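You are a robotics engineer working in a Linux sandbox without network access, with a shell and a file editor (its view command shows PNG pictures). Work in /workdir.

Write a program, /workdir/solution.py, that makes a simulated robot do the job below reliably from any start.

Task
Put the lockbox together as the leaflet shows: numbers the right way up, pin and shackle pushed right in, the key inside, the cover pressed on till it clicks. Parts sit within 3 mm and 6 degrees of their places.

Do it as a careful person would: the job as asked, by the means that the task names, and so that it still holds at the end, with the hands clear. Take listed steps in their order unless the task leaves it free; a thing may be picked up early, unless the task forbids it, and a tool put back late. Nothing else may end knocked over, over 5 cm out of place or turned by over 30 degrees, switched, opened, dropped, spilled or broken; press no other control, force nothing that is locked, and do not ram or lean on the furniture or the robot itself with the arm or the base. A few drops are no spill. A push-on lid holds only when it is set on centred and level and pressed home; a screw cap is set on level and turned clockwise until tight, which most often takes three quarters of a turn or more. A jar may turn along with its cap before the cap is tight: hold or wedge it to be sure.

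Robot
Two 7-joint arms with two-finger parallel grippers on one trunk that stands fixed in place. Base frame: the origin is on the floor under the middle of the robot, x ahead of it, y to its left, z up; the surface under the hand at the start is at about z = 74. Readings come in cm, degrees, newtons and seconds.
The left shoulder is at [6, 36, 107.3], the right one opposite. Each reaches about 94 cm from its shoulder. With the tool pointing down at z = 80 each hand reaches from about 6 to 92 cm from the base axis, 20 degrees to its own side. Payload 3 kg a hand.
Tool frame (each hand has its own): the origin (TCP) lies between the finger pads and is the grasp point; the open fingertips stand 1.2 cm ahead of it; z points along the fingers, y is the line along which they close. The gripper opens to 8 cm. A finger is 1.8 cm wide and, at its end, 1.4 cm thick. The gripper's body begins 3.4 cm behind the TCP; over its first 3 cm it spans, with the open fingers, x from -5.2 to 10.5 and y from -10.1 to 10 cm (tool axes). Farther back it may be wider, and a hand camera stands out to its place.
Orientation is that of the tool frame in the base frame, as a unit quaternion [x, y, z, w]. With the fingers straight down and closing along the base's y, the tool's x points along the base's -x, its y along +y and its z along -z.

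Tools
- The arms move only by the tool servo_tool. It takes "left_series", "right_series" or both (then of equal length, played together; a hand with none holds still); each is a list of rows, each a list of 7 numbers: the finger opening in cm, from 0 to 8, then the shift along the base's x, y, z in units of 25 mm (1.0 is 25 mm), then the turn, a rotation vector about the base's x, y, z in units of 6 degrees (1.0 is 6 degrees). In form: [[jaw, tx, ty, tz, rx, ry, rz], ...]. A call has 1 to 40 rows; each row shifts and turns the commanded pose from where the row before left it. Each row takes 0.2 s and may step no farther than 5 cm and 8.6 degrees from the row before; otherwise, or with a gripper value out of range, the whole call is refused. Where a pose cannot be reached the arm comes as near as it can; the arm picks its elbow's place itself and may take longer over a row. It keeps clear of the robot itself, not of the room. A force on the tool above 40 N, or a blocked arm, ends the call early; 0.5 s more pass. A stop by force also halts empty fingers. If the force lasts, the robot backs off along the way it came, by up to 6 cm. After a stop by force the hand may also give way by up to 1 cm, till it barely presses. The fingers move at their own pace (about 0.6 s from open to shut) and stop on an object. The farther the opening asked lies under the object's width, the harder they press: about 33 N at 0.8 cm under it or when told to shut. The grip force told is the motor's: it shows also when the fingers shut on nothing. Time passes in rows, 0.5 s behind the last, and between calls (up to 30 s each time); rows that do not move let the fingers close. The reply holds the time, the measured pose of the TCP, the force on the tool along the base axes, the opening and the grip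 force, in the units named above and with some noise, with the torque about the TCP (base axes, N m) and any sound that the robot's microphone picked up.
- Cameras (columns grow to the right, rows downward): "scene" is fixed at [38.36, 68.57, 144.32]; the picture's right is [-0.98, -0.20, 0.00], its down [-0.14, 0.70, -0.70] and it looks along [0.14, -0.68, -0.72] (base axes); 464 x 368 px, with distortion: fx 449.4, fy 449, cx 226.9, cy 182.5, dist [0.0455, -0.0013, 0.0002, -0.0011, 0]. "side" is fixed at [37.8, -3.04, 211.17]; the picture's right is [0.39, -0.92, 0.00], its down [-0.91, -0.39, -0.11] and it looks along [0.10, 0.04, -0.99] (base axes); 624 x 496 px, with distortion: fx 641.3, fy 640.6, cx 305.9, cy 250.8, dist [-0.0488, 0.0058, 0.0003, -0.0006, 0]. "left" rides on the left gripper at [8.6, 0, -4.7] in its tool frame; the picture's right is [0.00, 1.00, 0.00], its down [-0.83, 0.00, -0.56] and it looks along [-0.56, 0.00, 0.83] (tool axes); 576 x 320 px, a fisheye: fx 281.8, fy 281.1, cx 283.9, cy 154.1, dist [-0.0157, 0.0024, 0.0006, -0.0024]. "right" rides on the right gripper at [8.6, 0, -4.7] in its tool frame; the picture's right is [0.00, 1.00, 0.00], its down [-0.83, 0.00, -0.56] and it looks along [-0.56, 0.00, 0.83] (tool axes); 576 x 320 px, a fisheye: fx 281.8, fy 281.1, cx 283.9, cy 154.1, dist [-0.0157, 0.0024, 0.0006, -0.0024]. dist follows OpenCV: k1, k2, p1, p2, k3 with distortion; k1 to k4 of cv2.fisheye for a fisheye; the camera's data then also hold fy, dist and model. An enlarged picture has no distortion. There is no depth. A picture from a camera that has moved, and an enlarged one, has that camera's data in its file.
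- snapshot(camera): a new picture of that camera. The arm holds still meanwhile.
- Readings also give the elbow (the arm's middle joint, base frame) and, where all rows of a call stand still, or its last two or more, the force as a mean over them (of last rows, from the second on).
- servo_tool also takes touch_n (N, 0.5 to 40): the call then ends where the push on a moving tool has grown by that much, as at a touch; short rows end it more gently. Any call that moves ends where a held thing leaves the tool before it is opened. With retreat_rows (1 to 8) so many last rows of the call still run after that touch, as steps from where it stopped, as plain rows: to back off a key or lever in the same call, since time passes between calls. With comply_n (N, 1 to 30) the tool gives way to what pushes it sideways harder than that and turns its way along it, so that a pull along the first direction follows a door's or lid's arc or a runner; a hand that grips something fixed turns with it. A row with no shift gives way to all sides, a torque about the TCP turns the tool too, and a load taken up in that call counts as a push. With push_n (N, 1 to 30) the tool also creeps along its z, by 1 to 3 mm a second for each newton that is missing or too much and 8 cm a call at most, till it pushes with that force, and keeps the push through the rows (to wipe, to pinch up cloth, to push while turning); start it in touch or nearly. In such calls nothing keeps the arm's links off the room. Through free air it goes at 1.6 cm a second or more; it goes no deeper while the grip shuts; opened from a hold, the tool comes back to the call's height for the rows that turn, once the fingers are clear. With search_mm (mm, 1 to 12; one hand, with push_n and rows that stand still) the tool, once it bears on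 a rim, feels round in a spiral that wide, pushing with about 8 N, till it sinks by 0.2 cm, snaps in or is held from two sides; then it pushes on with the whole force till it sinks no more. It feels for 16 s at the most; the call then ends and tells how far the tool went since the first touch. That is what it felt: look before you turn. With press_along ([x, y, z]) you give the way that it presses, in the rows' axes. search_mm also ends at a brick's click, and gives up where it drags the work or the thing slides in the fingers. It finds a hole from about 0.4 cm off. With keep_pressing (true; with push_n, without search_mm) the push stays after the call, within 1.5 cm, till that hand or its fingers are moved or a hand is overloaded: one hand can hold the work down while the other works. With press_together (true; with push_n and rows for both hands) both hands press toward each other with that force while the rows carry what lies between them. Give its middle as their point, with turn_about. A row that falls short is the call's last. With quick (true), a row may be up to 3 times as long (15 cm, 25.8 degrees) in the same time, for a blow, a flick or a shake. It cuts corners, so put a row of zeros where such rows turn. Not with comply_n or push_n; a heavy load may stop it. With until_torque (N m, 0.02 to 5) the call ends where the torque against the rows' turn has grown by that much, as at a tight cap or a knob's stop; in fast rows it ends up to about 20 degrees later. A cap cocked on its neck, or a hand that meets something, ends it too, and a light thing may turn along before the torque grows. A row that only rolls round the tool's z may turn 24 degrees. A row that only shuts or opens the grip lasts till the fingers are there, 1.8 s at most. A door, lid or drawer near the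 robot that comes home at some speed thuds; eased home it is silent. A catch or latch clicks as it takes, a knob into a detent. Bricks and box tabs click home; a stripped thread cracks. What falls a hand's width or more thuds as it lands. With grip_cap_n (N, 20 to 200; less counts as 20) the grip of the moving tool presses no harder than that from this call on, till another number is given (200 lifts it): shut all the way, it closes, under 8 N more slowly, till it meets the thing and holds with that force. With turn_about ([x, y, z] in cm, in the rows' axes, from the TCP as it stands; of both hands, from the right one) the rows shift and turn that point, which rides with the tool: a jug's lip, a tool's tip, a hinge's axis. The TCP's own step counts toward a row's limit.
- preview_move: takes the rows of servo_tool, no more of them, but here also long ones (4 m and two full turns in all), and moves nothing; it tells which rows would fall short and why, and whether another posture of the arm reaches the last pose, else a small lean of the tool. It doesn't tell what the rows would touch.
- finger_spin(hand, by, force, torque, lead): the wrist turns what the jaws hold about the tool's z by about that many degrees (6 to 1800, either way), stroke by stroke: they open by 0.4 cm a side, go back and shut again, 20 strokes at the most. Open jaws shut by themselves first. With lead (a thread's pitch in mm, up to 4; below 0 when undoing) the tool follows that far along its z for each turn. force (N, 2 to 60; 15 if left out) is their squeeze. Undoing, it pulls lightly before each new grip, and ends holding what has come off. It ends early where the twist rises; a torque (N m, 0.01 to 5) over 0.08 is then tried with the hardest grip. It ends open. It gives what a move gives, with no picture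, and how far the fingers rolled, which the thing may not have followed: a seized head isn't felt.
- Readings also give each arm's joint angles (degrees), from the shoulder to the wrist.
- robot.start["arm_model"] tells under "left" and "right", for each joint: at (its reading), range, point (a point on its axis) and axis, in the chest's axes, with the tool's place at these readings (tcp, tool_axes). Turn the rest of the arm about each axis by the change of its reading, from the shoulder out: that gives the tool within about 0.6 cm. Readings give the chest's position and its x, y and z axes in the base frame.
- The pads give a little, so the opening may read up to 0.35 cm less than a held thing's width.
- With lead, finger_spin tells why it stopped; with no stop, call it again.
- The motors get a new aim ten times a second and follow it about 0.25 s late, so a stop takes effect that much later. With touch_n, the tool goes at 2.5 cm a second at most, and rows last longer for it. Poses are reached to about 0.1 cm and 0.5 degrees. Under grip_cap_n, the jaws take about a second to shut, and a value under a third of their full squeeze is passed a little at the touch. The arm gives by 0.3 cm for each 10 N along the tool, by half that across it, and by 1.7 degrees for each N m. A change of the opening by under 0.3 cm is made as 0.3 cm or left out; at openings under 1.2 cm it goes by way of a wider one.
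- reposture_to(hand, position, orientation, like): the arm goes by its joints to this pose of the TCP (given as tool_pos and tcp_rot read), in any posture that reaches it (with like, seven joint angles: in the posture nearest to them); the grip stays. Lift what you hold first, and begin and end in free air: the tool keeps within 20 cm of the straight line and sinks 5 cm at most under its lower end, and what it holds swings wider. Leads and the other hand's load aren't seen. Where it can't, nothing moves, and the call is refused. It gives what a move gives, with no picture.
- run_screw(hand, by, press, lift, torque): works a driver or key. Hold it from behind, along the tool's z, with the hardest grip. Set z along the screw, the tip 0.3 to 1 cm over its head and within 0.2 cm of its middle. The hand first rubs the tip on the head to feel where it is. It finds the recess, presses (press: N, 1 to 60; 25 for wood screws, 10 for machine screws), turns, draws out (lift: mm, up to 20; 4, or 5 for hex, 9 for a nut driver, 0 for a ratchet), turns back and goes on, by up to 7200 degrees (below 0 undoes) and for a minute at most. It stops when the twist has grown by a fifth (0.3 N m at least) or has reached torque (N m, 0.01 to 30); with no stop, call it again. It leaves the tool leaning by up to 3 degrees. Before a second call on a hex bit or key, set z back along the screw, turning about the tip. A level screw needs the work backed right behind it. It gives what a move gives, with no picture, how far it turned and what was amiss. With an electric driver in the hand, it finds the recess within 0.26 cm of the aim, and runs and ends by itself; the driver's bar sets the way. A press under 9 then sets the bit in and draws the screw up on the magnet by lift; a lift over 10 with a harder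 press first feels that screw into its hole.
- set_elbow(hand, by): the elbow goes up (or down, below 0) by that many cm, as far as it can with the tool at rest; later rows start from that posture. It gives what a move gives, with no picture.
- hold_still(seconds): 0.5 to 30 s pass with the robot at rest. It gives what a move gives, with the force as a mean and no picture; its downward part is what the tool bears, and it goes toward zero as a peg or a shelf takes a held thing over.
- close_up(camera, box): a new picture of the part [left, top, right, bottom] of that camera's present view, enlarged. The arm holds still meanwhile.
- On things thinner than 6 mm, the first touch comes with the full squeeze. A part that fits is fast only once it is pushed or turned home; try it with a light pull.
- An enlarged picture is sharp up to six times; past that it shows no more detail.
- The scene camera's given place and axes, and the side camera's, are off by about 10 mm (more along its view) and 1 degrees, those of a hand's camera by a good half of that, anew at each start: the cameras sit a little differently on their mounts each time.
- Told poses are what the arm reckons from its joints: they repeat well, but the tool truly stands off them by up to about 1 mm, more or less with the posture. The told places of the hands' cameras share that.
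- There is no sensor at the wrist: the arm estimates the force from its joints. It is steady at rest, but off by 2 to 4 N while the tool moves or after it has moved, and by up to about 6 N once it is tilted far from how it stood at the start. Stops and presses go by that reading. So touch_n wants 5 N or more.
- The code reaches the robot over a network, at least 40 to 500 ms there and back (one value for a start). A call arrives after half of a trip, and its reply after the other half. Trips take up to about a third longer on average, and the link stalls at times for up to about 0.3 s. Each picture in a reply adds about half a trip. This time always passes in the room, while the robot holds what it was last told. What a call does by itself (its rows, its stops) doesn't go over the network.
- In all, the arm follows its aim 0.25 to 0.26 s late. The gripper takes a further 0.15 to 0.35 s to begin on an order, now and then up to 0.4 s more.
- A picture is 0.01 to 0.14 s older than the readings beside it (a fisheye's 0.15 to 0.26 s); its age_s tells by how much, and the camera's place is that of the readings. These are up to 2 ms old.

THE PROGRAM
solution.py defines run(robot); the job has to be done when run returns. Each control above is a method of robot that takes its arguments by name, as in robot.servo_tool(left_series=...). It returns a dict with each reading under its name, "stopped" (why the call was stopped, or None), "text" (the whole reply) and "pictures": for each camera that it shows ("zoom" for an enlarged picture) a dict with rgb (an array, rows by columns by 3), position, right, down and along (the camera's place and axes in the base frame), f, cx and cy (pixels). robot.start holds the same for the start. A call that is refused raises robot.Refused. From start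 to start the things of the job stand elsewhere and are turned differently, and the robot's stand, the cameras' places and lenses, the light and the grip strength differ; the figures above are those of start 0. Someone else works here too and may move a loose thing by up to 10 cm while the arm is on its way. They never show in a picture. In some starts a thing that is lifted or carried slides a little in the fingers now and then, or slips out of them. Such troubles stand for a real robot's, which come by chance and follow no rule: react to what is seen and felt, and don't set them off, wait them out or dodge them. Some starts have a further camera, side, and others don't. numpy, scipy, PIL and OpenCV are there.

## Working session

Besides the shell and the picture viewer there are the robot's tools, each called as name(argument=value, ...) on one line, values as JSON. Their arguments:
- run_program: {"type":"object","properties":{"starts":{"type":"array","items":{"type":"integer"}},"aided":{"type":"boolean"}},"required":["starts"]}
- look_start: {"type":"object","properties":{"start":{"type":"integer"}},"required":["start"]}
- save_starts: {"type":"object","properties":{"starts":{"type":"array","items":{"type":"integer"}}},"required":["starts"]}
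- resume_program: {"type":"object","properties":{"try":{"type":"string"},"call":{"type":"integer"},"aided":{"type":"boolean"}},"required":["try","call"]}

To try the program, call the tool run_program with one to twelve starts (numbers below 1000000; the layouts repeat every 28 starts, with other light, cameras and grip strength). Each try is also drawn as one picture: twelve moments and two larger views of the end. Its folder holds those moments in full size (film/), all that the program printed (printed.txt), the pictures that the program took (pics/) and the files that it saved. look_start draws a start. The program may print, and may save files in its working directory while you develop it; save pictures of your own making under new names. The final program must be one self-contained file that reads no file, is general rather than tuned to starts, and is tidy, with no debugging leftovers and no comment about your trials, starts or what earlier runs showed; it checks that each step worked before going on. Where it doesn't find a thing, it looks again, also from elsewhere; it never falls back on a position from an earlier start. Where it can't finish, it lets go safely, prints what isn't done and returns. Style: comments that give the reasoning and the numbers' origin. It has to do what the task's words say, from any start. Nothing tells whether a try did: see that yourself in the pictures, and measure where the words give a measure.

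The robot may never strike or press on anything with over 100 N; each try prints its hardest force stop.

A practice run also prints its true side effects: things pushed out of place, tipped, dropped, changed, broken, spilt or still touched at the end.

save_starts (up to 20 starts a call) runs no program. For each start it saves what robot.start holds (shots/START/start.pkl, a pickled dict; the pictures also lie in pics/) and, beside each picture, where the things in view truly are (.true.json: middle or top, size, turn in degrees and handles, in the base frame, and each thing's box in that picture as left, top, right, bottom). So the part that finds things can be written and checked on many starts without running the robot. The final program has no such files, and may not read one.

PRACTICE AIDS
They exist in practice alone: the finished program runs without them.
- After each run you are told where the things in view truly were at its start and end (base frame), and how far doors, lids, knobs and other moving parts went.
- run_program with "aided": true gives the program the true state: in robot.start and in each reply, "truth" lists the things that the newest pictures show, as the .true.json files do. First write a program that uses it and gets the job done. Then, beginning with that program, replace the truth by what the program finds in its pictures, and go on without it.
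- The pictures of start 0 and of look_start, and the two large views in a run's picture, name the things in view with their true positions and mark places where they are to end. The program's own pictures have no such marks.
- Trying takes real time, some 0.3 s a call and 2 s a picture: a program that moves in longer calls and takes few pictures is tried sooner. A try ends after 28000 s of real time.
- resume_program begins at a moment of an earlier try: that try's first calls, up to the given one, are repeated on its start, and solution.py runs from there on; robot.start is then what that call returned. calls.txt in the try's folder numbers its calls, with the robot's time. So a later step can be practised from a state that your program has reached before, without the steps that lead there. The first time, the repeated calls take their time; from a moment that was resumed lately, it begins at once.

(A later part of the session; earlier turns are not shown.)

```bash
cd /workdir; cat src/10_geom.py src/20_view.py src/30_parts.py
```

```text
"""Puts the lockbox together in the leaflet's order: three number wheels, pin, shackle, key, cover.

The hands' cameras are calibrated on their own finger pads, and the table's height is felt. Wide pictures
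then give a map of the table, and a planner picks one move at a time: an arm and a grip that get a part
into the case, or else a move that makes this possible. Each part is measured from close by before it is
taken, and again in the fingers, by fitting its edges to an enlarged picture. It is lowered or pushed in by
feel, and a step counts only once the part is seen in its place. Whatever goes wrong, the hand puts down
what it holds and the table is mapped anew.
"""

import contextlib
import functools
import itertools
import math
from collections import Counter, namedtuple
from dataclasses import dataclass, field, replace

import cv2
import numpy as np
from scipy import ndimage
from scipy.spatial.transform import Rotation

# ---------------------------------------------------------------------------
# Poses: 4 x 4 matrices, cm and degrees
# ---------------------------------------------------------------------------

X, Y, Z = np.eye(3)


def unit(v):
    v = np.asarray(v, float)
    return v / np.maximum(np.linalg.norm(v, axis=-1, keepdims=True), 1e-12)


def pose(place=(0, 0, 0), axes=np.eye(3)):
    T = np.eye(4)
    T[:3, :3], T[:3, 3] = axes, place
    return T


def shift(x, y, z):
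    return pose((x, y, z))


def turn(axis, degrees=1.0):
    return pose(axes=Rotation.from_rotvec(np.asarray(axis, float) * degrees, degrees=True).as_matrix())


def inverse(T):
    return pose(-T[:3, :3].T @ T[:3, 3], T[:3, :3].T)


def carry(T, points):
    return np.asarray(points, float) @ T[:3, :3].T + T[:3, 3]


def rotation_vector(T):
    return Rotation.from_matrix(T[:3, :3]).as_rotvec(degrees=True)


def as_pose(six):
    """Pose from a shift (cm) and a rotation vector (degrees)."""
    return pose(six[:3]) @ turn(six[3:])


def as_six(T):
    return np.r_[T[:3, 3], rotation_vector(T)]


def yaw_of(T):
    return math.degrees(math.atan2(T[1, 0], T[0, 0]))


def gap(A, B):
    """Distance and angle between two poses."""
    return np.linalg.norm(A[:3, 3] - B[:3, 3]), np.linalg.norm(rotation_vector(inverse(A) @ B))


def between(A, B, share):
    """The pose that lies this share of the straight way from A to B."""
    return pose(A[:3, 3] + share * (B[:3, 3] - A[:3, 3]),
                (turn(rotation_vector(B @ inverse(A)), share) @ A)[:3, :3])


def raised(T, by):
    return shift(0, 0, by) @ T


# ---------------------------------------------------------------------------
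# Pictures, and fitting a part's edges to them
# ---------------------------------------------------------------------------

class View:
    """An enlarged (hence undistorted) picture, the pose of the tool, and that of the camera on the tool."""

    def __init__(self, picture, tool, mount):
        self.rgb = picture["rgb"]
        self.f, self.centre = picture["f"], np.array([picture["cx"], picture["cy"]])
        self.tool, self.camera = tool, tool @ mount
        self.channels = {}

    @property
    def eye(self):
        return self.camera[:3, 3]

    def project(self, points):
        seen = carry(inverse(self.camera), points)
        return seen[..., :2] / np.maximum(seen[..., 2:], 1e-3) * self.f + self.centre

    def rays(self, pixels):
        flat = (np.asarray(pixels, float) - self.centre) / self.f
        return unit(np.concatenate([flat, np.ones_like(flat[..., :1])], -1) @ self.camera[:3, :3].T)

    def on_level(self, pixels, z):
        rays = self.rays(pixels)
        return self.eye + rays * ((z - self.eye[2]) / rays[..., 2:])

    def channel(self, name):
        """A picture in which the part is dark. Logarithms make a step independent of the light."""
        if name not in self.channels:
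            logs = np.log(cv2.GaussianBlur(self.rgb.astype(np.float32), (0, 0), 0.9) + 20)
            self.channels[name] = logs @ np.float32(CHANNELS[name])
        return self.channels[name]

    def slopes(self, name, sigma):
        """A channel's slopes, downward and across, after a blur of about sigma pixels."""
        sigma = 1.2 ** round(math.log(max(sigma, 1.0), 1.2))
        if (name, sigma) not in self.channels:
            self.channels[name, sigma] = np.gradient(cv2.GaussianBlur(self.channel(name), (0, 0), sigma) * sigma)
        return self.channels[name, sigma]

    def holds(self, pixels):
        u, v = pixels[..., 0], pixels[..., 1]
        return (u >= 0) & (v >= 0) & (u <= self.rgb.shape[1] - 1) & (v <= self.rgb.shape[0] - 1)

    def sample(self, image, pixels):
        return ndimage.map_coordinates(image, [pixels[..., 1], pixels[..., 0]], order=1, cval=np.nan)


# Weights of log red, green and blue.
CHANNELS = {"grey": (1 / 3, 1 / 3, 1 / 3), "slate": (1.3, 0.0, -0.3), "brass": (-0.4, -0.6, 1.0),
            "steel": (1.0, 0.0, -1.0), "warm": (-1.0, 0.0, 1.0), "red": (-1.0, 1.0, 0.0)}

# Samples of a part's edges: points, their tangents, and vectors toward the darker side
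# (zero where either side may be the darker one).
Edges = namedtuple("Edges", "points along inward")


def join(*edges):
    return Edges(*(np.concatenate(column) for column in zip(*edges)))


def select(edges, keep):
    return Edges(*(column[keep] for column in edges))


def either_way(edges):
    return edges._replace(inward=0 * edges.inward)


def line(a, b, inward, spacing=0.25):
    a, b = np.array(a, float), np.array(b, float)
    length = np.linalg.norm(b - a)
    # The ends are left out: the picture is blurred round a corner.
    margin = min(0.12 / length, 0.2)
    shares = np.linspace(margin, 1 - margin, max(3, int(length / spacing)))[:, None]
    ones = np.ones_like(shares)
    return Edges(a + shares * (b - a), ones * (b - a) / length, ones * np.asarray(inward, float))


def opening(x0, x1, y0, y1, z, dark=1.0):
    """The rim of a rectangular opening in a level face."""
    return join(line((x0, y0, z), (x1, y0, z), Y * dark), line((x0, y1, z), (x1, y1, z), -Y * dark),
                line((x0, y0, z), (x0, y1, z), X * dark), line((x1, y0, z), (x1, y1, z), -X * dark))


def box_outline(low, high, eye):
    """The edges of a dark box at which a face that the eye sees meets one that it doesn't."""
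    corners = np.array([low, high], float)
    seen = np.array([eye < corners[0], eye > corners[1]])
    found = []
    for k in range(3):
        i, j = (k + 1) % 3, (k + 2) % 3
        for side_i, side_j in np.ndindex(2, 2):
            if seen[side_i, i] != seen[side_j, j]:
                ends = corners.copy()
                ends[:, i], ends[:, j] = corners[side_i, i], corners[side_j, j]
                found.append(line(*ends, corners.mean(0) - ends.mean(0)))
    return join(*found)


def rod_outline(axis, along, radius, eye, dark=1.0):
    """Both outlines of a round rod, given points on its axis and its direction there."""
    along = np.broadcast_to(along, axis.shape)
    sight = eye - axis
    sight -= along * (sight * along).sum(1, keepdims=True)
    lean = radius / np.linalg.norm(sight, axis=1, keepdims=True)
    sides = [unit(sight) * lean + sign * np.cross(along, unit(sight)) * np.sqrt(1 - lean ** 2)
             for sign in (1, -1)]
    return join(*(Edges(axis + radius * side, along, -side * dark) for side in sides))


def ring(x, radius, count=48):
    """A circle round the x axis; inward points to its middle."""
    angle = np.linspace(0, 2 * np.pi, count, endpoint=False)[:, None]
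    out = np.cos(angle) * Y + np.sin(angle) * Z
    return Edges(x * X + radius * out, np.cross(X, out), -out)


def placed(T, edges):
    return Edges(carry(T, edges.points), edges.along @ T[:3, :3].T, edges.inward @ T[:3, :3].T)


def facing(edges, eye):
    """How squarely the eye looks at the outer side of each edge, from -1 to 1."""
    return -(unit(eye - edges.points) * edges.inward).sum(1)


def behind_box(points, eye, low, high):
    """Which points a box hides from the eye."""
    way = eye - points
    way = np.where(abs(way) < 1e-9, 1e-9, way)
    a, b = (np.asarray(low) - points) / way, (np.asarray(high) - points) / way
    enter, leave = np.minimum(a, b).max(-1), np.maximum(a, b).min(-1)
    return (enter < leave) & (leave > 0) & (enter < 1)


Trace = namedtuple("Trace", "points pixels normals signed")


def trace(model, T, view, screens):
    """Where a model's visible edges lie in a view; screens are posed boxes that hide things."""
    edges = model(carry(inverse(T), view.eye))
    points = carry(T, edges.points)
    shown = np.ones(len(points), bool)
    for S, low, high in screens:
        shown &= ~behind_box(carry(inverse(S), points), carry(inverse(S), view.eye), low, high)
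    edges, points = select(edges, shown), points[shown]
    pixels = view.project(points)
    normals = unit(view.project(carry(T, edges.points + 0.01 * edges.along)) - pixels)[:, ::-1] * (1, -1)
    darker = (normals * (view.project(carry(T, edges.points + 0.01 * edges.inward)) - pixels)).sum(1)
    return Trace(points, pixels, normals * np.where(darker > 0, -1, 1)[:, None], edges.inward.any(1))


def find_edges(view, channel, traced, reach):
    """For each traced point: how many pixels along its normal the best edge lies, and its slope."""
    steps = np.arange(-reach - 2, reach + 3)
    tangents = traced.normals[:, ::-1] * (1, -1)
    grid = (traced.pixels[:, None, None] + traced.normals[:, None, None] * steps[:, None, None]
            + tangents[:, None, None] * np.array([-3, -1.5, 0, 1.5, 3])[:, None])
    profile = view.sample(view.channel(channel), grid).mean(2)
    slope = (profile[:, 2:] - profile[:, :-2]) / 2
    inside = np.isfinite(slope).all(1)
    slope = np.nan_to_num(np.where(traced.signed[:, None], slope, abs(slope)))
    a, b, c = slope[:, :-2], slope[:, 1:-1], slope[:, 2:]
    # The root keeps a strong edge farther off from outbidding a clear one close by.
    merit = np.sqrt(np.maximum(b, 0)) * ((b >= a) & (b >= c)) * (1 - 0.6 * (steps[2:-2] / reach) ** 2)
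    rows, best = np.arange(len(merit)), merit.argmax(1)
    a, b, c = a[rows, best], b[rows, best], c[rows, best]
    offset = steps[2:-2][best] + np.clip(0.5 * (a - c) / np.minimum(a - 2 * b + c, -1e-9), -0.5, 0.5)
    return offset, np.where(merit[rows, best] > 0, b, 0), inside


FAINTEST_EDGE = 0.012  # slope of the log picture per pixel; the grain stays under half of this

Fit = namedtuple("Fit", "T score")


def fit(models, T, views, spread, channel="grey", reach=0.3, screens=(), prior=None):
    """Moves a part's pose T till its edges lie on those of the views.

    models gives the part's edges for an eye (one for all views, or one each). spread tells how far
    the part may be from the prior, along and about its own axes. reach (cm) is how far off an edge
    is looked for at first. The score is the share of the edges in view that were found in place.
    """
    models = models if isinstance(models, list) else [models] * len(views)
    prior = T if prior is None else prior
    stiffness = np.diag(1 / np.asarray(spread, float) ** 2)
    for share in (1, 1, 0.7, 0.5, 0.3, 0.15, 0, 0):
        rows, misses, trusts, widths, count, near = [], [], [], [], 0, 1.5
        for model, view in zip(models, views):
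            traced = trace(model, T, view, screens)
            seen = carry(inverse(view.camera), traced.points)
            if not len(seen):
                continue
            scale = view.f / max(np.median(seen[:, 2]), 1)
            near = max(near, 0.035 * scale)  # the shapes are known to about a third of a millimetre
            pixels = int(np.clip(share * reach * scale, max(3, 0.035 * scale + 1), 60))
            offset, slope, inside = find_edges(view, channel, traced, pixels)
            # How an edge's pixel moves along its normal when its point moves, in the part's axes.
            pull = np.c_[traced.normals, -(traced.normals * seen[:, :2]).sum(1) / seen[:, 2]]
            pull = (pull * view.f / seen[:, 2:]) @ (inverse(T) @ view.camera)[:3, :3].T
            lever = np.cross(carry(inverse(T), traced.points), pull) * math.radians(1)
            good = inside & (slope > FAINTEST_EDGE)
            count += inside.sum()
            rows.append(np.c_[pull, lever][good])
            misses.append(offset[good])
            trusts.append(np.minimum(slope[good] / (3 * FAINTEST_EDGE), 1))
            widths.append(np.full(good.sum(), pixels / 3))
        if count < 12:
            return Fit(T, 0.0)
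        rows, misses, trusts, widths = (np.concatenate(v) for v in (rows, misses, trusts, widths))
        step, away = np.zeros(6), as_six(inverse(prior) @ T)
        for _ in range(6):
            weights = trusts / (1 + ((misses - rows @ step) / widths) ** 2) ** 2 / (2 * widths) ** 2
            information = rows.T @ (rows * weights[:, None]) + stiffness
            step = np.linalg.solve(information, rows.T @ (misses * weights) - stiffness @ away)
        T = T @ as_pose(step)
        score = (abs(misses - rows @ step) < near).sum() / count
    return Fit(T, score)


def merits(models, T, views, moves, channel="grey", blur=0.15, screens=()):
    """For each pose T @ move: how well the part's edges meet the blurred edges of the views (-1 to 1)."""
    models = models if isinstance(models, list) else [models] * len(views)
    merit = np.zeros(len(moves))
    for model, view in zip(models, views):
        traced = trace(model, T, view, screens)
        keep = slice(None, None, 1 + len(traced.points) // 120)
        own = carry(inverse(T), traced.points[keep])
        own = np.float32(np.c_[own, np.ones(len(own))].T)
        down, across = view.slopes(channel, blur * view.f / np.linalg.norm(view.eye - T[:3, 3]))
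        normals, (height, width) = np.float32(traced.normals[keep]), down.shape
        lens = np.c_[np.diag([view.f, view.f, 1])[:, :2], (*view.centre, 1), np.zeros(3)]
        projections = np.float32(lens @ inverse(view.camera) @ T @ moves)
        for first in range(0, len(moves), 1000):
            u, v, depth = projections[first:first + 1000].transpose(1, 0, 2) @ own
            u, v = (np.rint(w / np.maximum(depth, 0.1)).astype(np.int32) for w in (u, v))
            inside = (u >= 0) & (v >= 0) & (u < width) & (v < height)
            index = (v * width + u) * inside
            slope = across.take(index) * normals[:, 0] + down.take(index) * normals[:, 1]
            slope = np.where(traced.signed[keep], slope, abs(slope))
            # Saturating the slope counts edges rather than their contrast.
            merit[first:first + 1000] += (np.tanh(slope / 0.12) * inside).sum(1) / max(own.shape[1], 1)
    return merit / len(views)


def search(models, T, views, moves, channel="grey", blur=0.15, screens=()):
    merit = merits(models, T, views, moves, channel, blur, screens)
    return Fit(T @ moves[merit.argmax()], merit.max())


def grid(*ranges):
    """All poses with each of the six numbers taken from its range, given as (half width, step)."""
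    axes = [np.arange(-round(r[0] / r[1]), round(r[0] / r[1]) + 1) * r[1] if r else [0] for r in ranges]
    six = np.stack(np.meshgrid(*axes, indexing="ij"), -1).reshape(-1, 6).astype(float)
    moves = np.tile(np.eye(4), (len(six), 1, 1))
    moves[:, :3, :3] = Rotation.from_rotvec(six[:, 3:], degrees=True).as_matrix()
    moves[:, :3, 3] = six[:, :3]
    return moves


# ---------------------------------------------------------------------------
# The parts' shapes (cm), measured in enlarged pictures. In the finished box all their frames
# lie as the case's does: x toward the pin's head, y toward the shackle, z up.
# ---------------------------------------------------------------------------

@dataclass(frozen=True, eq=False)
class Part:
    name: str
    edges: object  # eye -> Edges, both in the part's frame
    channel: str  # the picture in which it is dark
    low: tuple  # two corners of the box round it
    high: tuple
    seen: float = 0.45  # least share of its edges that a close look has to find


AXLE = np.array([0.0, 0.2, -0.89])  # on the line of the pin; the case's origin is the middle of its top
CRADLES = (-1.8, 0.0, 1.8)
LEAFLET_SLOPE = 60.0
LEG = 2.21  # the shackle's legs and their holes lie this far from the middle


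# The case's side walls, and the walls across it round key pocket, wheel compartment and slot.
WALLS = [*(((x0, -7.2, -3.8), (x1, 7.2, 0)) for x0, x1 in ((-3.9, -3.29), (3.29, 3.9))),
         *(((-3.9, y0, -3.8), (3.9, y1, 0)) for y0, y1 in ((-7.2, -6.7), (-3.51, -3.0), (3.4, 3.93), (5.2, 7.2)))]


def case_edges(eye, against=lambda outline: outline):
    """The outline (without the feet), and the rims of key pocket, wheel compartment and slot."""
    return join(against(box_outline((-3.9, -7.2, -3.63), (3.9, 7.2, 0), eye)), opening(-3.2, 3.2, -6.7, -3.51, 0),
                opening(-3.29, 3.29, -3.0, 3.4, 0), opening(-3.29, 3.29, 3.93, 5.2, 0))


def wheel_edges(eye):
    """The white band's borders, and the black faces' outlines."""
    near = np.sign(eye[0])
    found = []
    for side in (1, -1):
        border = ring(side * 0.49, 1.595, 60)
        # Seen at a flat angle, the band hides the far black face and meets the background itself.
        black = (side == near) | (facing(border, eye) > 0.5)
        found.append(select(border._replace(inward=black[:, None] * side * X), facing(border, eye) > 0.2))
    front, back = ring(near * 0.595, 1.545, 60), ring(-near * 0.595, 1.545, 60)
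    axial = abs(unit(eye)[0])
    if axial > 0.1:
        found.append(select(front, facing(front, eye) < (0.25 if axial > 0.6 else -0.15)))
    return join(*found, select(back, facing(back, eye) > 0.5))


def pin_edges(eye):
    found = [rod_outline(np.linspace(-4.0, 2.3, 25)[:, None] * X, X, 0.233, eye),
             rod_outline(np.linspace(3.2, 4.35, 8)[:, None] * X, X, 0.62, eye),
             Edges(np.tile(-4.48 * X, (3, 1)), np.tile(unit(np.cross(X, eye)), (3, 1)), np.tile(X, (3, 1)))]
    for x, side in ((3.07, -1), (4.54, 1)):
        rim = ring(x, 0.62, 32)
        outline = facing(rim, eye) * np.sign(side * (x - eye[0])) > 0.2
        found.append(select(rim._replace(inward=rim.inward * 0 - side * X), outline))
    return join(*found)


def bent_rod(radius, eye, dark=1.0):
    """The shackle's bow, and its legs down to their necks."""
    angle = np.radians(np.linspace(10, 170, 24))[:, None]
    out = np.cos(angle) * X + np.sin(angle) * Y
    legs = [rod_outline(x * X + np.linspace(-3.4, 1.4, 20)[:, None] * Y, Y, radius, eye, dark) for x in (LEG, -LEG)]
    return join(rod_outline(1.54 * Y + LEG * out, np.cross(Z, out), radius, eye, dark), *legs)


def shackle_edges(eye):
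    """The rod, with the neck and the knob at each of its ends."""
    found = [bent_rod(0.39, eye)]
    for x in (LEG, -LEG):
        found.append(rod_outline(x * X + np.linspace(-4.1, -3.87, 3)[:, None] * Y, Y, 0.25, eye))
        knob = np.array([x, -4.36, 0])
        sight = unit(eye - knob)
        ahead = unit(sight * sight[1] - Y)
        angle = np.radians(np.linspace(-90, 90, 13))[:, None]
        out = np.cos(angle) * ahead + np.sin(angle) * np.cross(ahead, sight)
        found.append(Edges(knob + 0.39 * out, np.cross(sight, out), -out))
    return join(*found)


def gleam_edges(eye, half_width=0.17):
    """The bright line along the top of the shackle, and the bright spots on its knobs."""
    spot = placed(turn(Y, 90), ring(0, half_width, 10))
    knobs = [placed(shift(x, -4.36, 0), spot._replace(inward=-spot.inward)) for x in (LEG, -LEG)]
    return placed(shift(0, 0, 0.1), join(bent_rod(half_width, eye, -1.0), *knobs))


def shiny_edges(eye):
    """Steel mirrors what is round it, so either side of its outline may be the darker."""
    return either_way(shackle_edges(eye))


def leg_edges(eye):
    outline = shackle_edges(eye)
    return select(outline, outline.points[:, 1] < 1.6)


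def bow_edges(eye):
    outline = shackle_edges(eye)
    return select(outline, outline.points[:, 1] > 0.5)


def key_edges(eye):
    """The red head, a square with round corners and 0.86 cm high under its bevels, and the blade."""
    found = []
    for quarter in range(4):
        side = join(line((1.26, -0.65, 0), (1.26, 0.65, 0), -X, 0.15),
                    placed(shift(0.65, 0.65, 0) @ turn(Y, -90), select(ring(0, 0.61, 16), slice(13, 16))))
        found.append(placed(shift(-1.56, 0, 0) @ turn(Z, 90 * quarter), side))
    head = join(*found)
    head = select(head, (head.points[:, 0] < -0.4) | (abs(head.points[:, 1]) > 0.5))
    head = head._replace(points=head.points - 0.43 * np.sign(facing(head, eye))[:, None] * Z)
    return join(head, line((0.3, -0.45, 0), (2.3, -0.45, 0), Y, 0.12), line((0.3, 0.35, 0), (2.3, 0.35, 0), -Y))


def letter_edges(eye):
    """The straight strokes of the word KEYS on the cover."""
    return join(*(line((*a, 0.35), (*b, 0.35), inward, 0.11) for a, b, inward in (
        ((-2.14, -5.82), (-2.14, -4.65), -X), ((-0.96, -5.82), (-0.96, -4.65), -X),
        ((-0.96, -5.82), (-0.04, -5.82), -Y), ((-0.96, -4.65), (-0.04, -4.65), Y),
        ((0.44, -5.82), (0.44, -5.35), -X), ((0.75, -5.82), (0.75, -5.35), X))))


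def cover_edges(eye):
    """The plate, its letters and its three windows."""
    top = 0.35
    found = [box_outline((-3.89, -7.2, 0), (3.89, 7.2, top), eye), letter_edges(eye)]
    for x in CRADLES:
        # Of a window's wall that the eye sees, it is the lower edge that stands out.
        for side in (1, -1):
            wall = x + side * 0.76
            z = top * (side * (eye[0] - wall) > 0)
            found.append(line((wall, -1.34, z), (wall, 1.73, z), side * X))
        z = top * (eye[1] > 1.73)
        found.append(line((x - 0.76, 1.73, z), (x + 0.76, 1.73, z), Y))
    return join(*found)


def leaflet_edges(eye):
    """The leaflet's lower edge and its three darkest drawings; the origin is under the middle of that edge."""
    found = [line((-21, 0.5, 0), (21, 0.5, 0), -Y, 1.5)]
    for drawing in (((-19.5, 18.6), (-12.1, 16.4), (-10.6, 19.1), (-10.6, 20.6), (-17.3, 22.6), (-19.6, 20)),
                    ((0.6, 6.5), (6.5, 4.9), (7.9, 7.3), (7.8, 9), (2.6, 10.3), (0.6, 8.4)),
                    ((10.5, 5.6), (16.9, 5.6), (16.9, 9.1), (10.5, 9.1))):
        outline = np.c_[drawing, np.zeros(len(drawing))]
        found += [line(a, b, np.cross(Z, b - a), 0.8) for a, b in zip(outline, np.roll(outline, -1, 0))]
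    return placed(turn(X, LEAFLET_SLOPE), join(*found))


CASE = Part("case", case_edges, "slate", (-3.9, -7.2, -3.8), (3.9, 7.2, 0))
WHEEL = Part("wheel", wheel_edges, "grey", (-0.6, -1.55, -1.55), (0.6, 1.55, 1.55))
PIN = Part("pin", pin_edges, "brass", (-4.55, -0.65, -0.65), (4.55, 0.65, 0.65))
SHACKLE = Part("shackle", shiny_edges, "grey", (-2.65, -4.75, -0.4), (2.65, 4.15, 0.4))
KEY = Part("key", key_edges, "warm", (-2.8, -1.3, -0.5), (2.8, 1.3, 0.5))
COVER = Part("cover", cover_edges, "slate", (-3.9, -7.2, -1.5), (3.9, 7.2, 1.55))
LEAFLET = Part("leaflet", leaflet_edges, "grey", (-21, 0, 0), (21, 19.5, 26.5))


# Steel has little colour of its own. It shows by its gleam, by the shade round it, or against wood.
GLEAM, SHADE = replace(SHACKLE, edges=gleam_edges), replace(SHACKLE, edges=functools.partial(bent_rod, 0.58))
STEEL = replace(SHACKLE, edges=shackle_edges, channel="steel")
SHINING = replace(SHACKLE, edges=lambda eye: join(shiny_edges(eye), gleam_edges(eye, 0.25)))  # from close by


def corners(T, low, high, margin=0.0):
    ends = np.array([np.subtract(low, margin), np.add(high, margin)])
    return carry(T, [ends[index, range(3)] for index in np.ndindex(2, 2, 2)])


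def pad_edges(width):
    """The black finger pads' edges on the camera's side, in the tool's frame."""
    found = []
    for side in (1, -1):
        def corner(x, y, z):
            return x, side * (width / 2 + y), z
        found += [line(corner(0.93, 0.2, 0.957), corner(0.93, 0.935, 0.957), -Z, 0.06),
                  line(corner(0.93, 0.935, 0.957), corner(0.93, 0.935, -0.595), -side * Y, 0.1),
                  line(corner(0.93, 0.805, -0.595), corner(-0.76, 0.805, -0.595), -side * Y, 0.1),
                  line(corner(-0.76, 0.805, -0.595), corner(-0.76, 0.2, -0.595), X, 0.06)]
    return lambda eye: join(*found)


TIP = 1.24  # the fingertips touch things this far ahead of the TCP
# The hand's body, its camera, the box at its back and the wrist, in the tool's frame.
HAND_BOXES = (((-3.1, -10.1, -10), (3.1, 10.1, -3.4)), ((3, -1.6, -9), (10.6, 1.6, -4.4)),
              ((-5.3, -3, -8.2), (-3, 3, -4.6)), ((-4.6, -4.6, -22), (4.6, 4.6, -10)))


def finger_boxes(width):
    """Both fingers at an opening: 1.8 by 1.45 cm at the end, and thicker toward the hand."""
    return [((-half, min(ys), back), (half, max(ys), front))
            for half, thick, back, front in ((0.9, 1.45, -0.6, TIP), (1.0, 2.0, -1.8, -0.6), (1.1, 2.7, -3.4, -1.8))
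            for ys in (np.array([width / 2, width / 2 + thick]) * side for side in (1, -1))]


def skin(boxes, spacing):
    """Points all over the faces of some boxes."""
    points = []
    for low, high in boxes:
        axes = [np.linspace(a, b, 2 + int((b - a) / spacing)) for a, b in zip(low, high)]
        for k in range(3):
            faces = axes[:k] + [axes[k][[0, -1]]] + axes[k + 1:]
            points.append(np.stack(np.meshgrid(*faces), -1).reshape(-1, 3))
    return np.concatenate(points)


HAND_POINTS = skin(HAND_BOXES, 1.4)


@functools.cache
def finger_points(width):
    return skin(finger_boxes(width), 0.6)
```

```bash
cd /workdir; cat src/40_arm.py src/50_find.py
```

```text
# ---------------------------------------------------------------------------
# One arm and its camera
# ---------------------------------------------------------------------------

DOWN = turn(Y, 180)  # fingers down, closing along the base's y, camera on the robot's side
ROW_CM, ROW_DEGREES, MOST_ROWS = 2.5, 6.0, 40  # units and length of a servo_tool call


class Trouble(Exception):
    """A step did not go as it should."""


class NoWay(Trouble):
    """A hand can't get to a pose; it has not moved."""


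def hand_pose(place, yaw, pitch=0.0):
    """Fingers down, turned by yaw; a positive pitch leans the wrist away from the camera's side."""
    return pose(place) @ turn(Z, yaw) @ turn(Y, pitch) @ DOWN


def lean_and_yaw(T):
    """Splits a tool's orientation into a lean from the vertical and a turn about it."""
    axis = np.cross(-Z, T[:3, 2])
    lean = unit(axis) * math.degrees(math.atan2(np.linalg.norm(axis), -T[2, 2]))
    return lean, yaw_of(turn(lean, -1) @ T @ DOWN)


class Arm:
    def __init__(self, robot, name):
        self.robot, self.name = robot, name
        self.side = 1 if name == "left" else -1
        start = robot.start
        self.shoulder = np.add(start["chest position"], start["arm_model"][name]["point"][0])
        self.lens = start["pictures"][name]
        self.read(start)
        # The camera's pose on the tool: at first as it is told, which is some millimetres off.
        u, _, vt = np.linalg.svd(np.array([self.lens[axis] for axis in ("right", "down", "along")]).T)
        self.mount = self.told_mount = inverse(self.T) @ pose(self.lens["position"], u @ vt)
        self.calibration = 0.0  # the score of the fit that gave the mount
        self.jaw = float(np.clip(self.width, 0, 8))
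        self.clicked = False  # whether catches were heard to snap while it moved
        self.standby = hand_pose((33, 46 * self.side, 104), 0)  # beside the work, out of the other arm's way

    def read(self, reply):
        mine = {key[len(self.name) + 1:]: v for key, v in reply.items() if key.startswith(self.name + "_")}
        self.T = pose(mine["tool_pos"], Rotation.from_quat(mine["tcp_rot"]).as_matrix())
        self.width, self.force, self.joints = mine["width"], np.array(mine["force"]), mine["joint angles"]
        self.reply = reply

    # --- moving

    def wind(self, T):
        """About where the last joint stands at a pose; it goes from -119 to 209 on this scale."""
        x, y = T[:2, 3] - self.shoulder[:2]
        return (self.side * (math.degrees(math.atan2(y, x)) - lean_and_yaw(T)[1]) + 135) % 360 - 135

    def stretch(self, T):
        """Distance from the shoulder to the wrist, which lies 21 cm behind the TCP and 8.8 cm aside."""
        flange = T[:3, 3] - 21 * T[:3, 2] - self.shoulder
        return np.linalg.norm(flange - 8.8 * unit(flange - T[:3, 2] * (flange @ T[:3, 2])))

    def comfortable(self, T):
        # Upper arm and forearm are 71.9 cm long together.
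        return -107 < self.wind(T) < 197 and 24 < self.stretch(T) < 70.5

    def path(self, A, B, step):
        """Poses along the straight way from A to B, turning the way that the last joint allows."""
        (lean_a, yaw_a), (lean_b, yaw_b) = lean_and_yaw(A), lean_and_yaw(B)
        rough = self.side * (self.wind(A) - self.wind(B))
        spin = (yaw_b - yaw_a - rough + 180) % 360 - 180 + rough
        count = max(1, math.ceil(gap(A, B)[0] / step),
                    math.ceil((abs(spin) + np.linalg.norm(lean_b - lean_a)) / min(8.0, 4 * step)))
        return [pose(A[:3, 3] + s * (B[:3, 3] - A[:3, 3])) @ turn(lean_a + s * (lean_b - lean_a))
                @ turn(Z, yaw_a + s * spin) @ DOWN for s in np.arange(1, count + 1) / count]

    def through(self, goals, step):
        poses = [self.T]
        for goal in goals:
            poses += self.path(poses[-1], goal, step)
        return poses

    def rows(self, poses):
        return [[self.jaw, *((B[:3, 3] - A[:3, 3]) / ROW_CM).tolist(),
                 *(rotation_vector(B @ inverse(A)) / ROW_DEGREES).tolist()]
                for A, B in zip(poses, poses[1:])]

    def reaches(self, *goals):
        """Whether the robot expects to get through these poses, the other arm standing as it does."""
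        poses = self.through(goals, 4.0)
        poses = poses[:-1:math.ceil(len(poses) / (MOST_ROWS - 1))] + poses[-1:]
        try:
            return "fall short" not in self.robot.preview_move(**{self.name + "_series": self.rows(poses)})["text"]
        except self.robot.Refused:
            return False

    def send(self, rows, **options):
        """Runs the rows and tells why they were stopped, if they were."""
        for first in range(0, len(rows), MOST_ROWS):
            series = {self.name + "_series": rows[first:first + MOST_ROWS]}
            self.read(self.robot.servo_tool(**series, **options))
            self.clicked |= "snap" in self.reply["text"]
            if self.lost():
                raise Trouble(f"the {self.name} hand has lost what it held")
            if self.reply["stopped"]:
                break
        return self.reply["stopped"]

    def lost(self):
        return "left the tool" in (self.reply.get("stopped") or "")

    def move(self, *goals, step=4.0, **options):
        # The still row at the end lets the arm catch up before it is read.
        return self.send(self.rows(self.through(goals, step) + [goals[-1]]), **options)

    def go(self, *goals, step=4.0):
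        """Moves through free air and ends exactly at the last goal."""
        stopped = self.move(*goals, step=step)
        for _ in range(2):
            distance, angle = gap(self.T, goals[-1])
            if stopped or (distance < 0.05 and angle < 0.3):
                break
            stopped = self.move(goals[-1], step=min(step, 1.0))
        if stopped or gap(self.T, goals[-1])[0] > 0.5:
            raise Trouble(f"the {self.name} hand didn't get where it was sent ({stopped or 'out of reach'})")

    def twist(self):
        """Straight moves wind the first and the third joint up against each other, a little more each time."""
        return abs(self.joints[2])

    def unwind(self):
        self.read(self.robot.reposture_to(
            hand=self.name, position=self.standby[:3, 3].tolist(), like=[0, -45, 0, 160, 0, 60, 0],
            orientation=Rotation.from_matrix(self.standby[:3, :3]).as_quat().tolist()))

    def set_jaw(self, width, **options):
        self.jaw = float(width)
        self.send(self.rows([self.T] * 3), **options)

    # --- looking

    def fingers(self):
        return [(self.T, *box) for box in finger_boxes(self.width)]

    def look(self, points):
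        """An enlarged picture that shows these points, as far as the camera sees them."""
        seen = carry(inverse(self.T @ self.mount), points)
        off_axis = np.arctan2(np.linalg.norm(seen[:, :2], axis=1), seen[:, 2])
        pixels = unit(seen[:, :2]) * off_axis[:, None] * self.lens["f"] + (self.lens["cx"], self.lens["cy"])
        size = np.array(self.lens["rgb"].shape[1::-1])
        # An enlargement is sharp up to six times, so a smaller box gains nothing.
        half = np.clip(np.ptp(pixels, axis=0) / 2, size[0] / 12, 170)
        half = np.minimum(half, size / 2)
        middle = np.clip((pixels.min(0) + pixels.max(0)) / 2, half, size - half)
        return self.look_in(np.r_[middle - half, middle + half])

    def look_in(self, box):
        reply = self.robot.close_up(camera=self.name, box=[int(v) for v in box])
        return View(reply["pictures"]["zoom"], self.T, self.mount)

    def calibrate(self):
        """Finds the camera's true place in the hand from the finger pads, seen at two openings."""
        views, models = [], []
        for width in (8.0, 2.5):
            self.set_jaw(width)
            for side in (1, -1):
                view = self.look(corners(self.T @ shift(0, side * (width / 2 + 0.6), 0), -np.ones(3), np.ones(3), 0.7))
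                view.camera = self.told_mount
                views.append(view)
                models.append(pad_edges(self.width))
        rough = search(models, np.eye(4), views, grid((1.8, 0.15), (1.5, 0.15), (1.8, 0.15), 0, 0, 0), blur=0.12).T
        pads = fit(models, rough, views, (1, 1, 1, 0.6, 0.6, 0.6), reach=0.15)
        pads = fit(models, pads.T, views, (1, 1, 1, 0.6, 0.6, 0.6), reach=0.05, prior=rough)
        if pads.score > self.calibration:
            self.mount, self.calibration = inverse(pads.T) @ self.told_mount, pads.score

    def aimed(self, target, distance, yaw, pitch=0.0):
        """The tool's pose that has the target in the middle of the picture."""
        T = hand_pose((0, 0, 0), yaw, pitch)
        return pose(target - carry(T @ self.mount, Z * distance)) @ T


# ---------------------------------------------------------------------------
# Finding and measuring the parts
# ---------------------------------------------------------------------------

# How far a pixel differs from the table in a channel, in logarithms. Each limit lies about midway
# between the material and its nearest rival: shadow, the table, wood, and wood again.
TINTS = {"dark": ("slate", -0.42), "wood": ("steel", 0.22), "brass": ("brass", -0.48), "red": ("red", -0.5)}


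@dataclass(frozen=True, eq=False)
class Rest:
    """A way for a part to lie, and how to look for it."""
    part: Part
    lift: np.ndarray  # its pose over the spot of the table under its origin; None if that may be any
    tint: str
    anchor: tuple  # this point of the part lies...
    near: float  # ...within so many cm of the tint (if negative: so far inside it)
    step: float  # between the places that are tried
    turn: float  # between the yaws that are tried; no edge is then missed by much over half a step
    propped: bool = False  # on a piece of wood
    guise: Part = None  # what is seen of the part from afar, if not its outline


CASE_STANDING = Rest(CASE, shift(0, 0, 3.82), "dark", (0, 0, 0), -2.0, 0.5, 5)
COVER_LYING = Rest(COVER, shift(0, 0, 1.5), "dark", (0, 0, 0.35), -1.4, 0.6, 6)
COVER_ON_BLOCK = replace(COVER_LYING, lift=shift(0, 0, 2.0), propped=True)
WHEEL_STANDING = Rest(WHEEL, shift(0, 0, 1.55), "dark", (0, 0, 0), 1.0, 0.25, 12)
WHEEL_FLAT = Rest(WHEEL, shift(0, 0, 0.6) @ turn(Y, -90), "dark", (0.6, 0, 0), -0.9, 0.2, 360)
PIN_LYING = Rest(PIN, shift(0, 0, 0.43) @ turn(Y, -3.3), "brass", (3.8, 0, 0), 0.3, 0.25, 3)
PIN_IN_GROOVE = replace(PIN_LYING, lift=shift(0, 0, 1.5), propped=True)
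SHACKLE_LYING = Rest(SHACKLE, shift(0, 0, 0.39), "gleam", (LEG, -1, 0), 0.1, 0.25, 4, guise=GLEAM)
SHACKLE_DULL = Rest(SHACKLE, SHACKLE_LYING.lift, "shade", (LEG, -1, 0), 0.3, 0.35, 5, guise=SHADE)
SHACKLE_ON_BLOCK = Rest(SHACKLE, shift(0, 0, 2.2), "wood", (0, -1, -0.4), -1.0, 0.3, 5, propped=True,
                        guise=replace(STEEL, edges=leg_edges))
SHACKLE_ON_EDGE = Rest(SHACKLE, shift(0, 0, 1.5), "wood", (0, 3.75, 0), -0.1, 0.3, 8, propped=True,
                       guise=replace(STEEL, edges=bow_edges))
KEY_LYING = Rest(KEY, shift(0, 0, 0.5), "red", (-1.56, 0, 0.4), -0.5, 0.2, 8)

# In the order of search: what is found first is not mistaken for something else later.
RESTS = {COVER: [COVER_ON_BLOCK], KEY: [KEY_LYING], PIN: [PIN_LYING, PIN_IN_GROOVE],
         SHACKLE: [SHACKLE_LYING, SHACKLE_DULL, SHACKLE_ON_BLOCK, SHACKLE_ON_EDGE],
         WHEEL: [WHEEL_STANDING, WHEEL_FLAT]}
ON_TABLE = {rest.part: rest for rest in
            (CASE_STANDING, WHEEL_STANDING, PIN_LYING, SHACKLE_LYING, KEY_LYING, COVER_LYING)}
ON_CASE = {part: replace(rest, lift=None) for part, rest in ON_TABLE.items()}
ON_WOOD = {part: replace(rest, propped=True) for part, rest in ON_CASE.items()}

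FLAT = (1, 1, 0.03, 0.05, 0.05, 8)  # spreads for a part that may only slide and turn on a level face
LOOSE = (1, 1, 0.15, 1.5, 1.5, 8)  # and for one whose height and slope come from other pictures


def level_grid(xs, ys, z):
    return np.stack(np.broadcast_arrays(np.asarray(xs, float)[:, None], np.asarray(ys, float)[None], z), -1)


def silhouette(view, T, low, high, margin=0.0):
    """The pixels that a posed box covers."""
    mask = np.zeros(view.rgb.shape[:2], np.uint8)
    pixels = np.clip(view.project(corners(T, low, high, margin)), -5000, 5000)
    return cv2.fillConvexPoly(mask, cv2.convexHull(pixels.astype(np.int32)), 1) > 0


def mounted(model, T):
    """A model as it is seen from a frame in which it has the pose T."""
    return lambda eye: placed(T, model(carry(inverse(T), eye)))


def sweep(part, view, T, yaws, offsets, blur, screens, pivot=(0, 0, 0)):
    """Poses and merits of the part, turned from T about an upright axis through its pivot, and slid."""
    poses, merit = [], []
    for yaw in yaws:
        turned = pose(carry(T, pivot)) @ turn(Z, yaw) @ pose(-carry(T, pivot)) @ T
        moves = np.tile(np.eye(4), (len(offsets), 1, 1))
        moves[:, :3, 3] = offsets @ turned[:3, :3]
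        poses.append(turned @ moves)
        merit.append(merits(part.edges, turned, [view], moves, part.channel, blur, screens))
    return np.concatenate(poses), np.concatenate(merit)


def refine(part, T, view, spread, screens=(), frame=None, reach=0.25):
    """Fits a part that is known to about reach. The spreads hold in the given frame, by default its own."""
    frame = T if frame is None else frame
    model = mounted(part.edges, inverse(frame) @ T)
    found = fit(model, frame, [view], spread, part.channel, reach, screens)
    found = fit(model, found.T, [view], spread, part.channel, 0.08, screens, prior=frame)
    return Fit(found.T @ inverse(frame) @ T, found.score)


def contrast(part, T, view, screens):
    """How strong the part's edges are in the picture, up to 1."""
    return merits(part.edges, T, [view], np.eye(4)[None], part.channel, 0.08, screens)[0]


def measure(part, T, view, radius, angle, screens=(), spread=FLAT):
    """A part that has slid up to radius cm and turned up to angle degrees from T."""
    # The case is large enough for its size in the picture to tell its height better than the table does.
    spread, fits = (1, 1, 0.2, *FLAT[3:]) if part is CASE else spread, []
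    # The shackle's gleam is plainer than its outline, but in low sunlight it lies off the rod's middle.
    for guise, step, blur in ((SHINING, 0.15, 0.12), (SHACKLE, 0.1, 0.04)) if part is SHACKLE else ((part, 0.15, 0.12),):
        steps = np.arange(-radius, radius + 0.01, step)
        yaw_step = math.degrees(1.67 * step / np.linalg.norm(part.high[:2]))
        yaws = np.linspace(-angle, angle, 2 * math.ceil(angle / yaw_step) + 1)
        poses, merit = sweep(guise, view, T, yaws, level_grid(steps, steps, 0.0).reshape(-1, 3), blur, screens)
        best = poses[merit.argmax()]
        fits.append(refine(part, best, view, spread, screens, pose(best[:3, 3]), 0.1 if part is SHACKLE else 0.25))
    return max(fits, key=lambda found: found.score)


def case_reversed(T, view, screens):
    """The case's best score the other way round. The wrong way round it still fits half of its edges."""
    return max(measure(CASE, T @ shift(0, y, 0) @ turn(Z, 180), view, 0.75, 3, screens).score
               for y in (-2.6, -1.3, 0, 1.3, 2.6))


def spot(part, T, views, moves, blur, screens):
    """The best of the poses T @ move. The shackle's gleam is thin, and bears less blur than an outline."""
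    guises, blur = ((GLEAM, SHADE, STEEL), 0.6 * blur) if part is SHACKLE else ((part,), blur)
    merit = sum(merits(guise.edges, T, views, moves, guise.channel, blur, screens) for guise in guises)
    return Fit(T @ moves[merit.argmax()], merit.max())


def measure_tilted(part, T, views, screens=()):
    """A part that may lean on something, by up to about 30 degrees, and is known to within 1 cm."""
    step = min(10.0, math.degrees(0.4 / np.linalg.norm(part.high[:2])))  # its ends then move by about the blur
    roll, yaw, across = part not in (PIN, WHEEL), 28 if part is WHEEL else 2 * step, 0.6 if part is COVER else 0.9
    coarse = grid((across, 0.3), (across, 0.3), (0.9, 0.3), (28 * roll, step), (26, 1.4 * step), (yaw, step))
    fine = grid((0.3, 0.15), (0.45, 0.15), (0.3, 0.15), (step * roll, step / 2), (step, step / 2), (step, step / 2))
    for moves, blur in ((coarse, 0.3), (fine, 0.12)):
        T = spot(part, T, views, moves, blur, screens).T
    spread = (1, 1, 1, 9 if roll else 0.01, 9, 9)
    if part is SHACKLE:
        T = fit(SHINING.edges, T, views, spread, part.channel, 0.25, screens).T
    return fit(part.edges, T, views, spread, part.channel, 0.25, screens)


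def measure_fallen(part, T, views, screens):
    """A part that seemed to lie on the table at T, but may be on a block, and 2.5 cm off for that.
    Of the shackle only the bow may have been seen, which doesn't tell where its legs point."""
    pivot, rough = pose(carry(T, (0, 1.5 * (part is SHACKLE), 0))), []
    moves = grid((2.4, 0.3), (2.4, 0.3), (0.3, 0.3), 0, 0, (12, 6))
    for height, yaw in itertools.product((0.3, 1.2, 2.1), range(0, 360, 30) if part is SHACKLE else (0,)):
        own = turn(Z, yaw) @ inverse(pivot) @ T
        rough.append(spot(part, raised(pivot @ own, height), views, inverse(own) @ moves @ own, 0.35, screens))
    rough.sort(key=lambda found: -found.score)
    return max((measure_tilted(part, start, views, screens) for start in (T, *(found.T for found in rough[:4]))),
               key=lambda found: found.score)


def measure_held(part, T, view, screens):
    """Between the pads a part can slide along the tool's x and z and turn about its y; the shackle's
    legs can also slide each by itself, while a wheel hardly turns. Of two like fits the smaller slide is believed."""
    held, roll = inverse(view.tool) @ T, part is SHACKLE

    def doubt(moves):
        return 0.1 * np.linalg.norm((moves - np.eye(4)) * (2, 2, 2, 1), axis=(-2, -1))

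    moves = grid((0.8, 0.08), 0, (1, 0.1), (6 * roll, 2), (3 if part is WHEEL else 12, 1), 0)
    merit = merits(mounted(part.edges, held), view.tool, [view], moves, part.channel, 0.07, screens) - doubt(moves)
    fits = [refine(part, frame @ held, view, (0.2, 0.1, 0.2, 0.5 + 2 * roll, 2, 1.5), screens, frame)
            for frame in (view.tool, view.tool @ moves[merit.argmax()])]
    return max(fits, key=lambda found: found.score - doubt(inverse(view.tool) @ found.T @ inverse(held)))


def measure_slide(T, view, way, distances, screens):
    """The case when it has gone one of these distances along a way, scored by the strength of its edges in view.
    That may be only the top of one wall, and in sunlight this is brighter than the shade beside it."""
    edges = functools.partial(case_edges, against=either_way)
    moves = np.array([pose(distance * way @ T[:3, :3]) for distance in distances])
    T, merit = search(edges, T, [view], moves, CASE.channel, 0.08, screens)
    return Fit(T, merit / max(view.holds(trace(edges, T, view, screens).pixels).mean(), 0.03))


class Overview:
    """A view from well above the table, with its pixels sorted by material."""

    def __init__(self, view, table):
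        self.view, self.table = view, table
        self.hand = [(view.tool, *box) for box in finger_boxes(8.0)]
        self.usable = ~np.any([silhouette(view, *finger, 0.35) for finger in self.hand], 0)
        self.untaken = self.usable.copy()  # the pixels that no thing has been found in yet
        # Most of the work area is bare table, so the median there is the table's colour.
        pixels = view.project(level_grid(range(36, 80), range(-40, 40), table))
        u, v = pixels[view.holds(pixels)].astype(int).T
        self.tints = {}
        for tint, (channel, limit) in TINTS.items():
            image = view.channel(channel)
            self.tints[tint] = (image - np.median(image[v, u])) / limit > 1
        self.tints["dark"] &= ~self.tints["wood"]
        # Lines that are brighter, or darker, than both their sides.
        for tint, kind, cm, limit in (("gleam", cv2.MORPH_TOPHAT, 0.8, 0.15), ("shade", cv2.MORPH_BLACKHAT, 1.8, 0.1)):
            width = 2 * round(cm / 2 * view.f / (view.eye[2] - table)) + 1
            lines = cv2.morphologyEx(view.channel("grey"), kind, np.ones((width, width))) > limit
            if tint == "shade":
                lines &= ~self.tints["wood"] & ~self.tints["dark"]
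            labels, _ = ndimage.label(lines)
            self.tints[tint] = lines & (np.bincount(labels.ravel())[labels] > 0.4 * width ** 2)

    def at(self, mask, points):
        """A mask's values at points in the room; False outside the usable picture."""
        pixels = self.view.project(points)
        inside = self.view.holds(pixels)
        u, v = np.moveaxis(np.where(inside[..., None], np.rint(pixels), 0).astype(int), -1, 0)
        return inside & (mask & self.usable)[v, u]

    def spots(self, rest):
        """Groups of places where a rest's anchor may be."""
        level = self.table + carry(rest.lift, rest.anchor)[2]
        near = rest.near * self.view.f / (self.view.eye[2] - level)
        tint = self.tints[rest.tint] & self.untaken
        mask = (ndimage.distance_transform_edt(~tint) <= abs(near)) & tint.any()
        if near < 0:
            # Windows, letters and the shackle's legs leave holes in a tint, and it may go on behind the fingers.
            tint = cv2.morphologyEx(np.uint8(tint), cv2.MORPH_CLOSE, np.ones((2 * int(-0.6 * near) + 1,) * 2))
            mask &= ndimage.distance_transform_edt(ndimage.binary_fill_holes(tint) | ~self.usable) > -near
        labels, count = ndimage.label(mask)
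        for label in range(1, count + 1):
            places = self.view.on_level(np.argwhere(labels == label)[:, ::-1], level)
            places = places[unit(self.view.eye - places)[:, 2] > 0.7]  # seen within 45 degrees of the vertical
            places = np.unique(np.rint(places[:, :2] / rest.step), axis=0) * rest.step
            if len(places):
                yield np.c_[places, np.full(len(places), level)]

    def candidates(self, rest):
        """Fits of a part, scored by how strong and how complete its edges are."""
        part = rest.guise or rest.part
        for places in self.spots(rest):
            middle = places.mean(0)
            poses, merit = sweep(part, self.view, pose(middle - carry(rest.lift, rest.anchor)) @ rest.lift,
                                 np.arange(0, 180 if rest is WHEEL_STANDING else 360, rest.turn), places - middle,
                                 0.7 * rest.step, self.hand, rest.anchor)
            # Wheels may stand close together, in one group, and the case's compartments look alike.
            for _ in range(3 if part in (WHEEL, CASE) else 1):
                if merit.max() > 0.2:
                    T = poses[merit.argmax()]
                    # Blurred, the case looks much the same either way round.
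                    for yaw in (0, 180) if part is CASE else (0,):
                        found = refine(part, T @ turn(Z, yaw), self.view, FLAT, self.hand, pose(T[:3, 3]))
                        yield Fit(found.T, contrast(part, found.T, self.view, self.hand) * (0.5 + 0.5 * found.score))
                    merit[np.linalg.norm(poses[:, :3, 3] - T[:3, 3], axis=1) < 1.5] = -1


def find_leaflet(view, table):
    """It faces the robot from the far side of the work area."""
    T = shift(82, 0, table) @ turn(Z, -90)
    rough = search(LEAFLET.edges, T, [view], grid((32, 1), (22, 1), 0, 0, 0, (24, 4)), blur=0.8)
    return search(LEAFLET.edges, rough.T, [view], grid((1.2, 0.3), (1.2, 0.3), 0, 0, 0, (4, 1)), blur=0.3)


def find_near_edge(view, table):
    """The table's edge on the robot's side, as a pose whose x points onto the table."""
    T = shift(28, view.eye[1], table)
    moves = grid((16, 0.25), 0, 0, 0, 0, (10, 1))
    merit = merits(lambda eye: line((0, -22, 0), (0, 22, 0), -X, 0.5), T, [view], moves, blur=0.3)
    # The robot's own base has straight edges too, but they lie nearer.
    clear = merit > 0.5 * merit.max()
    farthest = clear & (moves[:, 0, 3] > moves[clear, 0, 3].max() - 2)
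    return T @ moves[np.where(farthest, merit, -1).argmax()]


# The digits 0 to 9 as one stroke each, in hundredths of a cm to the right and down from their middles.
DIGITS = (((-11, -27), (11, -27), (11, 27), (-11, 27), (-11, -27)),
          ((-7, -20), (3, -27), (3, 28)),
          ((-11, -16), (-11, -27), (11, -27), (11, -10), (-11, 17), (-11, 27), (11, 27)),
          ((-11, -16), (-11, -27), (11, -27), (11, -2), (0, -2), (11, -2), (11, 27), (-11, 27), (-11, 15)),
          ((6, 27), (6, -27), (-12, 13), (12, 13)),
          ((11, -27), (-9, -27), (-11, -4), (11, -7), (11, 27), (-11, 27), (-11, 16)),
          ((-11, -5), (11, -5), (11, 27), (-11, 27), (-11, -27), (11, -27), (11, -19)),
          ((-11, -27), (11, -27), (-4, 27)),
          ((11, -2), (11, -27), (-11, -27), (-11, -2), (11, -2), (11, 27), (-11, 27), (-11, -2)),
          ((11, 5), (-11, 5), (-11, -27), (11, -27), (11, 27), (-11, 27), (-11, 19)))


def digit_strip():
    """The ink on a wheel's band (10 cm round), with a row for each degree."""
    canvas = np.zeros((1000, 58), np.uint8)
    strokes = [np.int32(stroke) + (29, 50 + 100 * digit) for digit, stroke in enumerate(DIGITS)]
    cv2.polylines(canvas, strokes, False, 255, 10)
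    return cv2.GaussianBlur(cv2.resize(np.float32(canvas), (21, 360), interpolation=cv2.INTER_AREA), (0, 0), 1.0)


def digits_upright(view, W):
    """Above 0 if the digits of the wheel at W stand upright toward its y; the size tells how clearly."""
    eye = carry(inverse(W), view.eye)
    angle = math.atan2(-eye[1], eye[2]) + np.radians(np.arange(-66, 67))[:, None]
    x = np.radians(np.arange(-13, 14)) * 1.595
    band = np.stack(np.broadcast_arrays(x, -1.595 * np.sin(angle), 1.595 * np.cos(angle)), -1)
    grey = np.nan_to_num(view.sample(view.channel("grey"), view.project(carry(W, band))))
    # Each row is compared with its own white, as the band darkens round the wheel.
    ink = np.float32(1 - np.exp(grey - grey.max(1, keepdims=True)))
    strip = np.tile(digit_strip(), (2, 1))
    misfits = [1 - max(cv2.matchTemplate(strip, seen[:, k:k + 21].copy(), cv2.TM_CCOEFF_NORMED).max()
                       for k in range(7)) for seen in (ink, ink[::-1, ::-1])]
    return math.log(misfits[1] / misfits[0])
```

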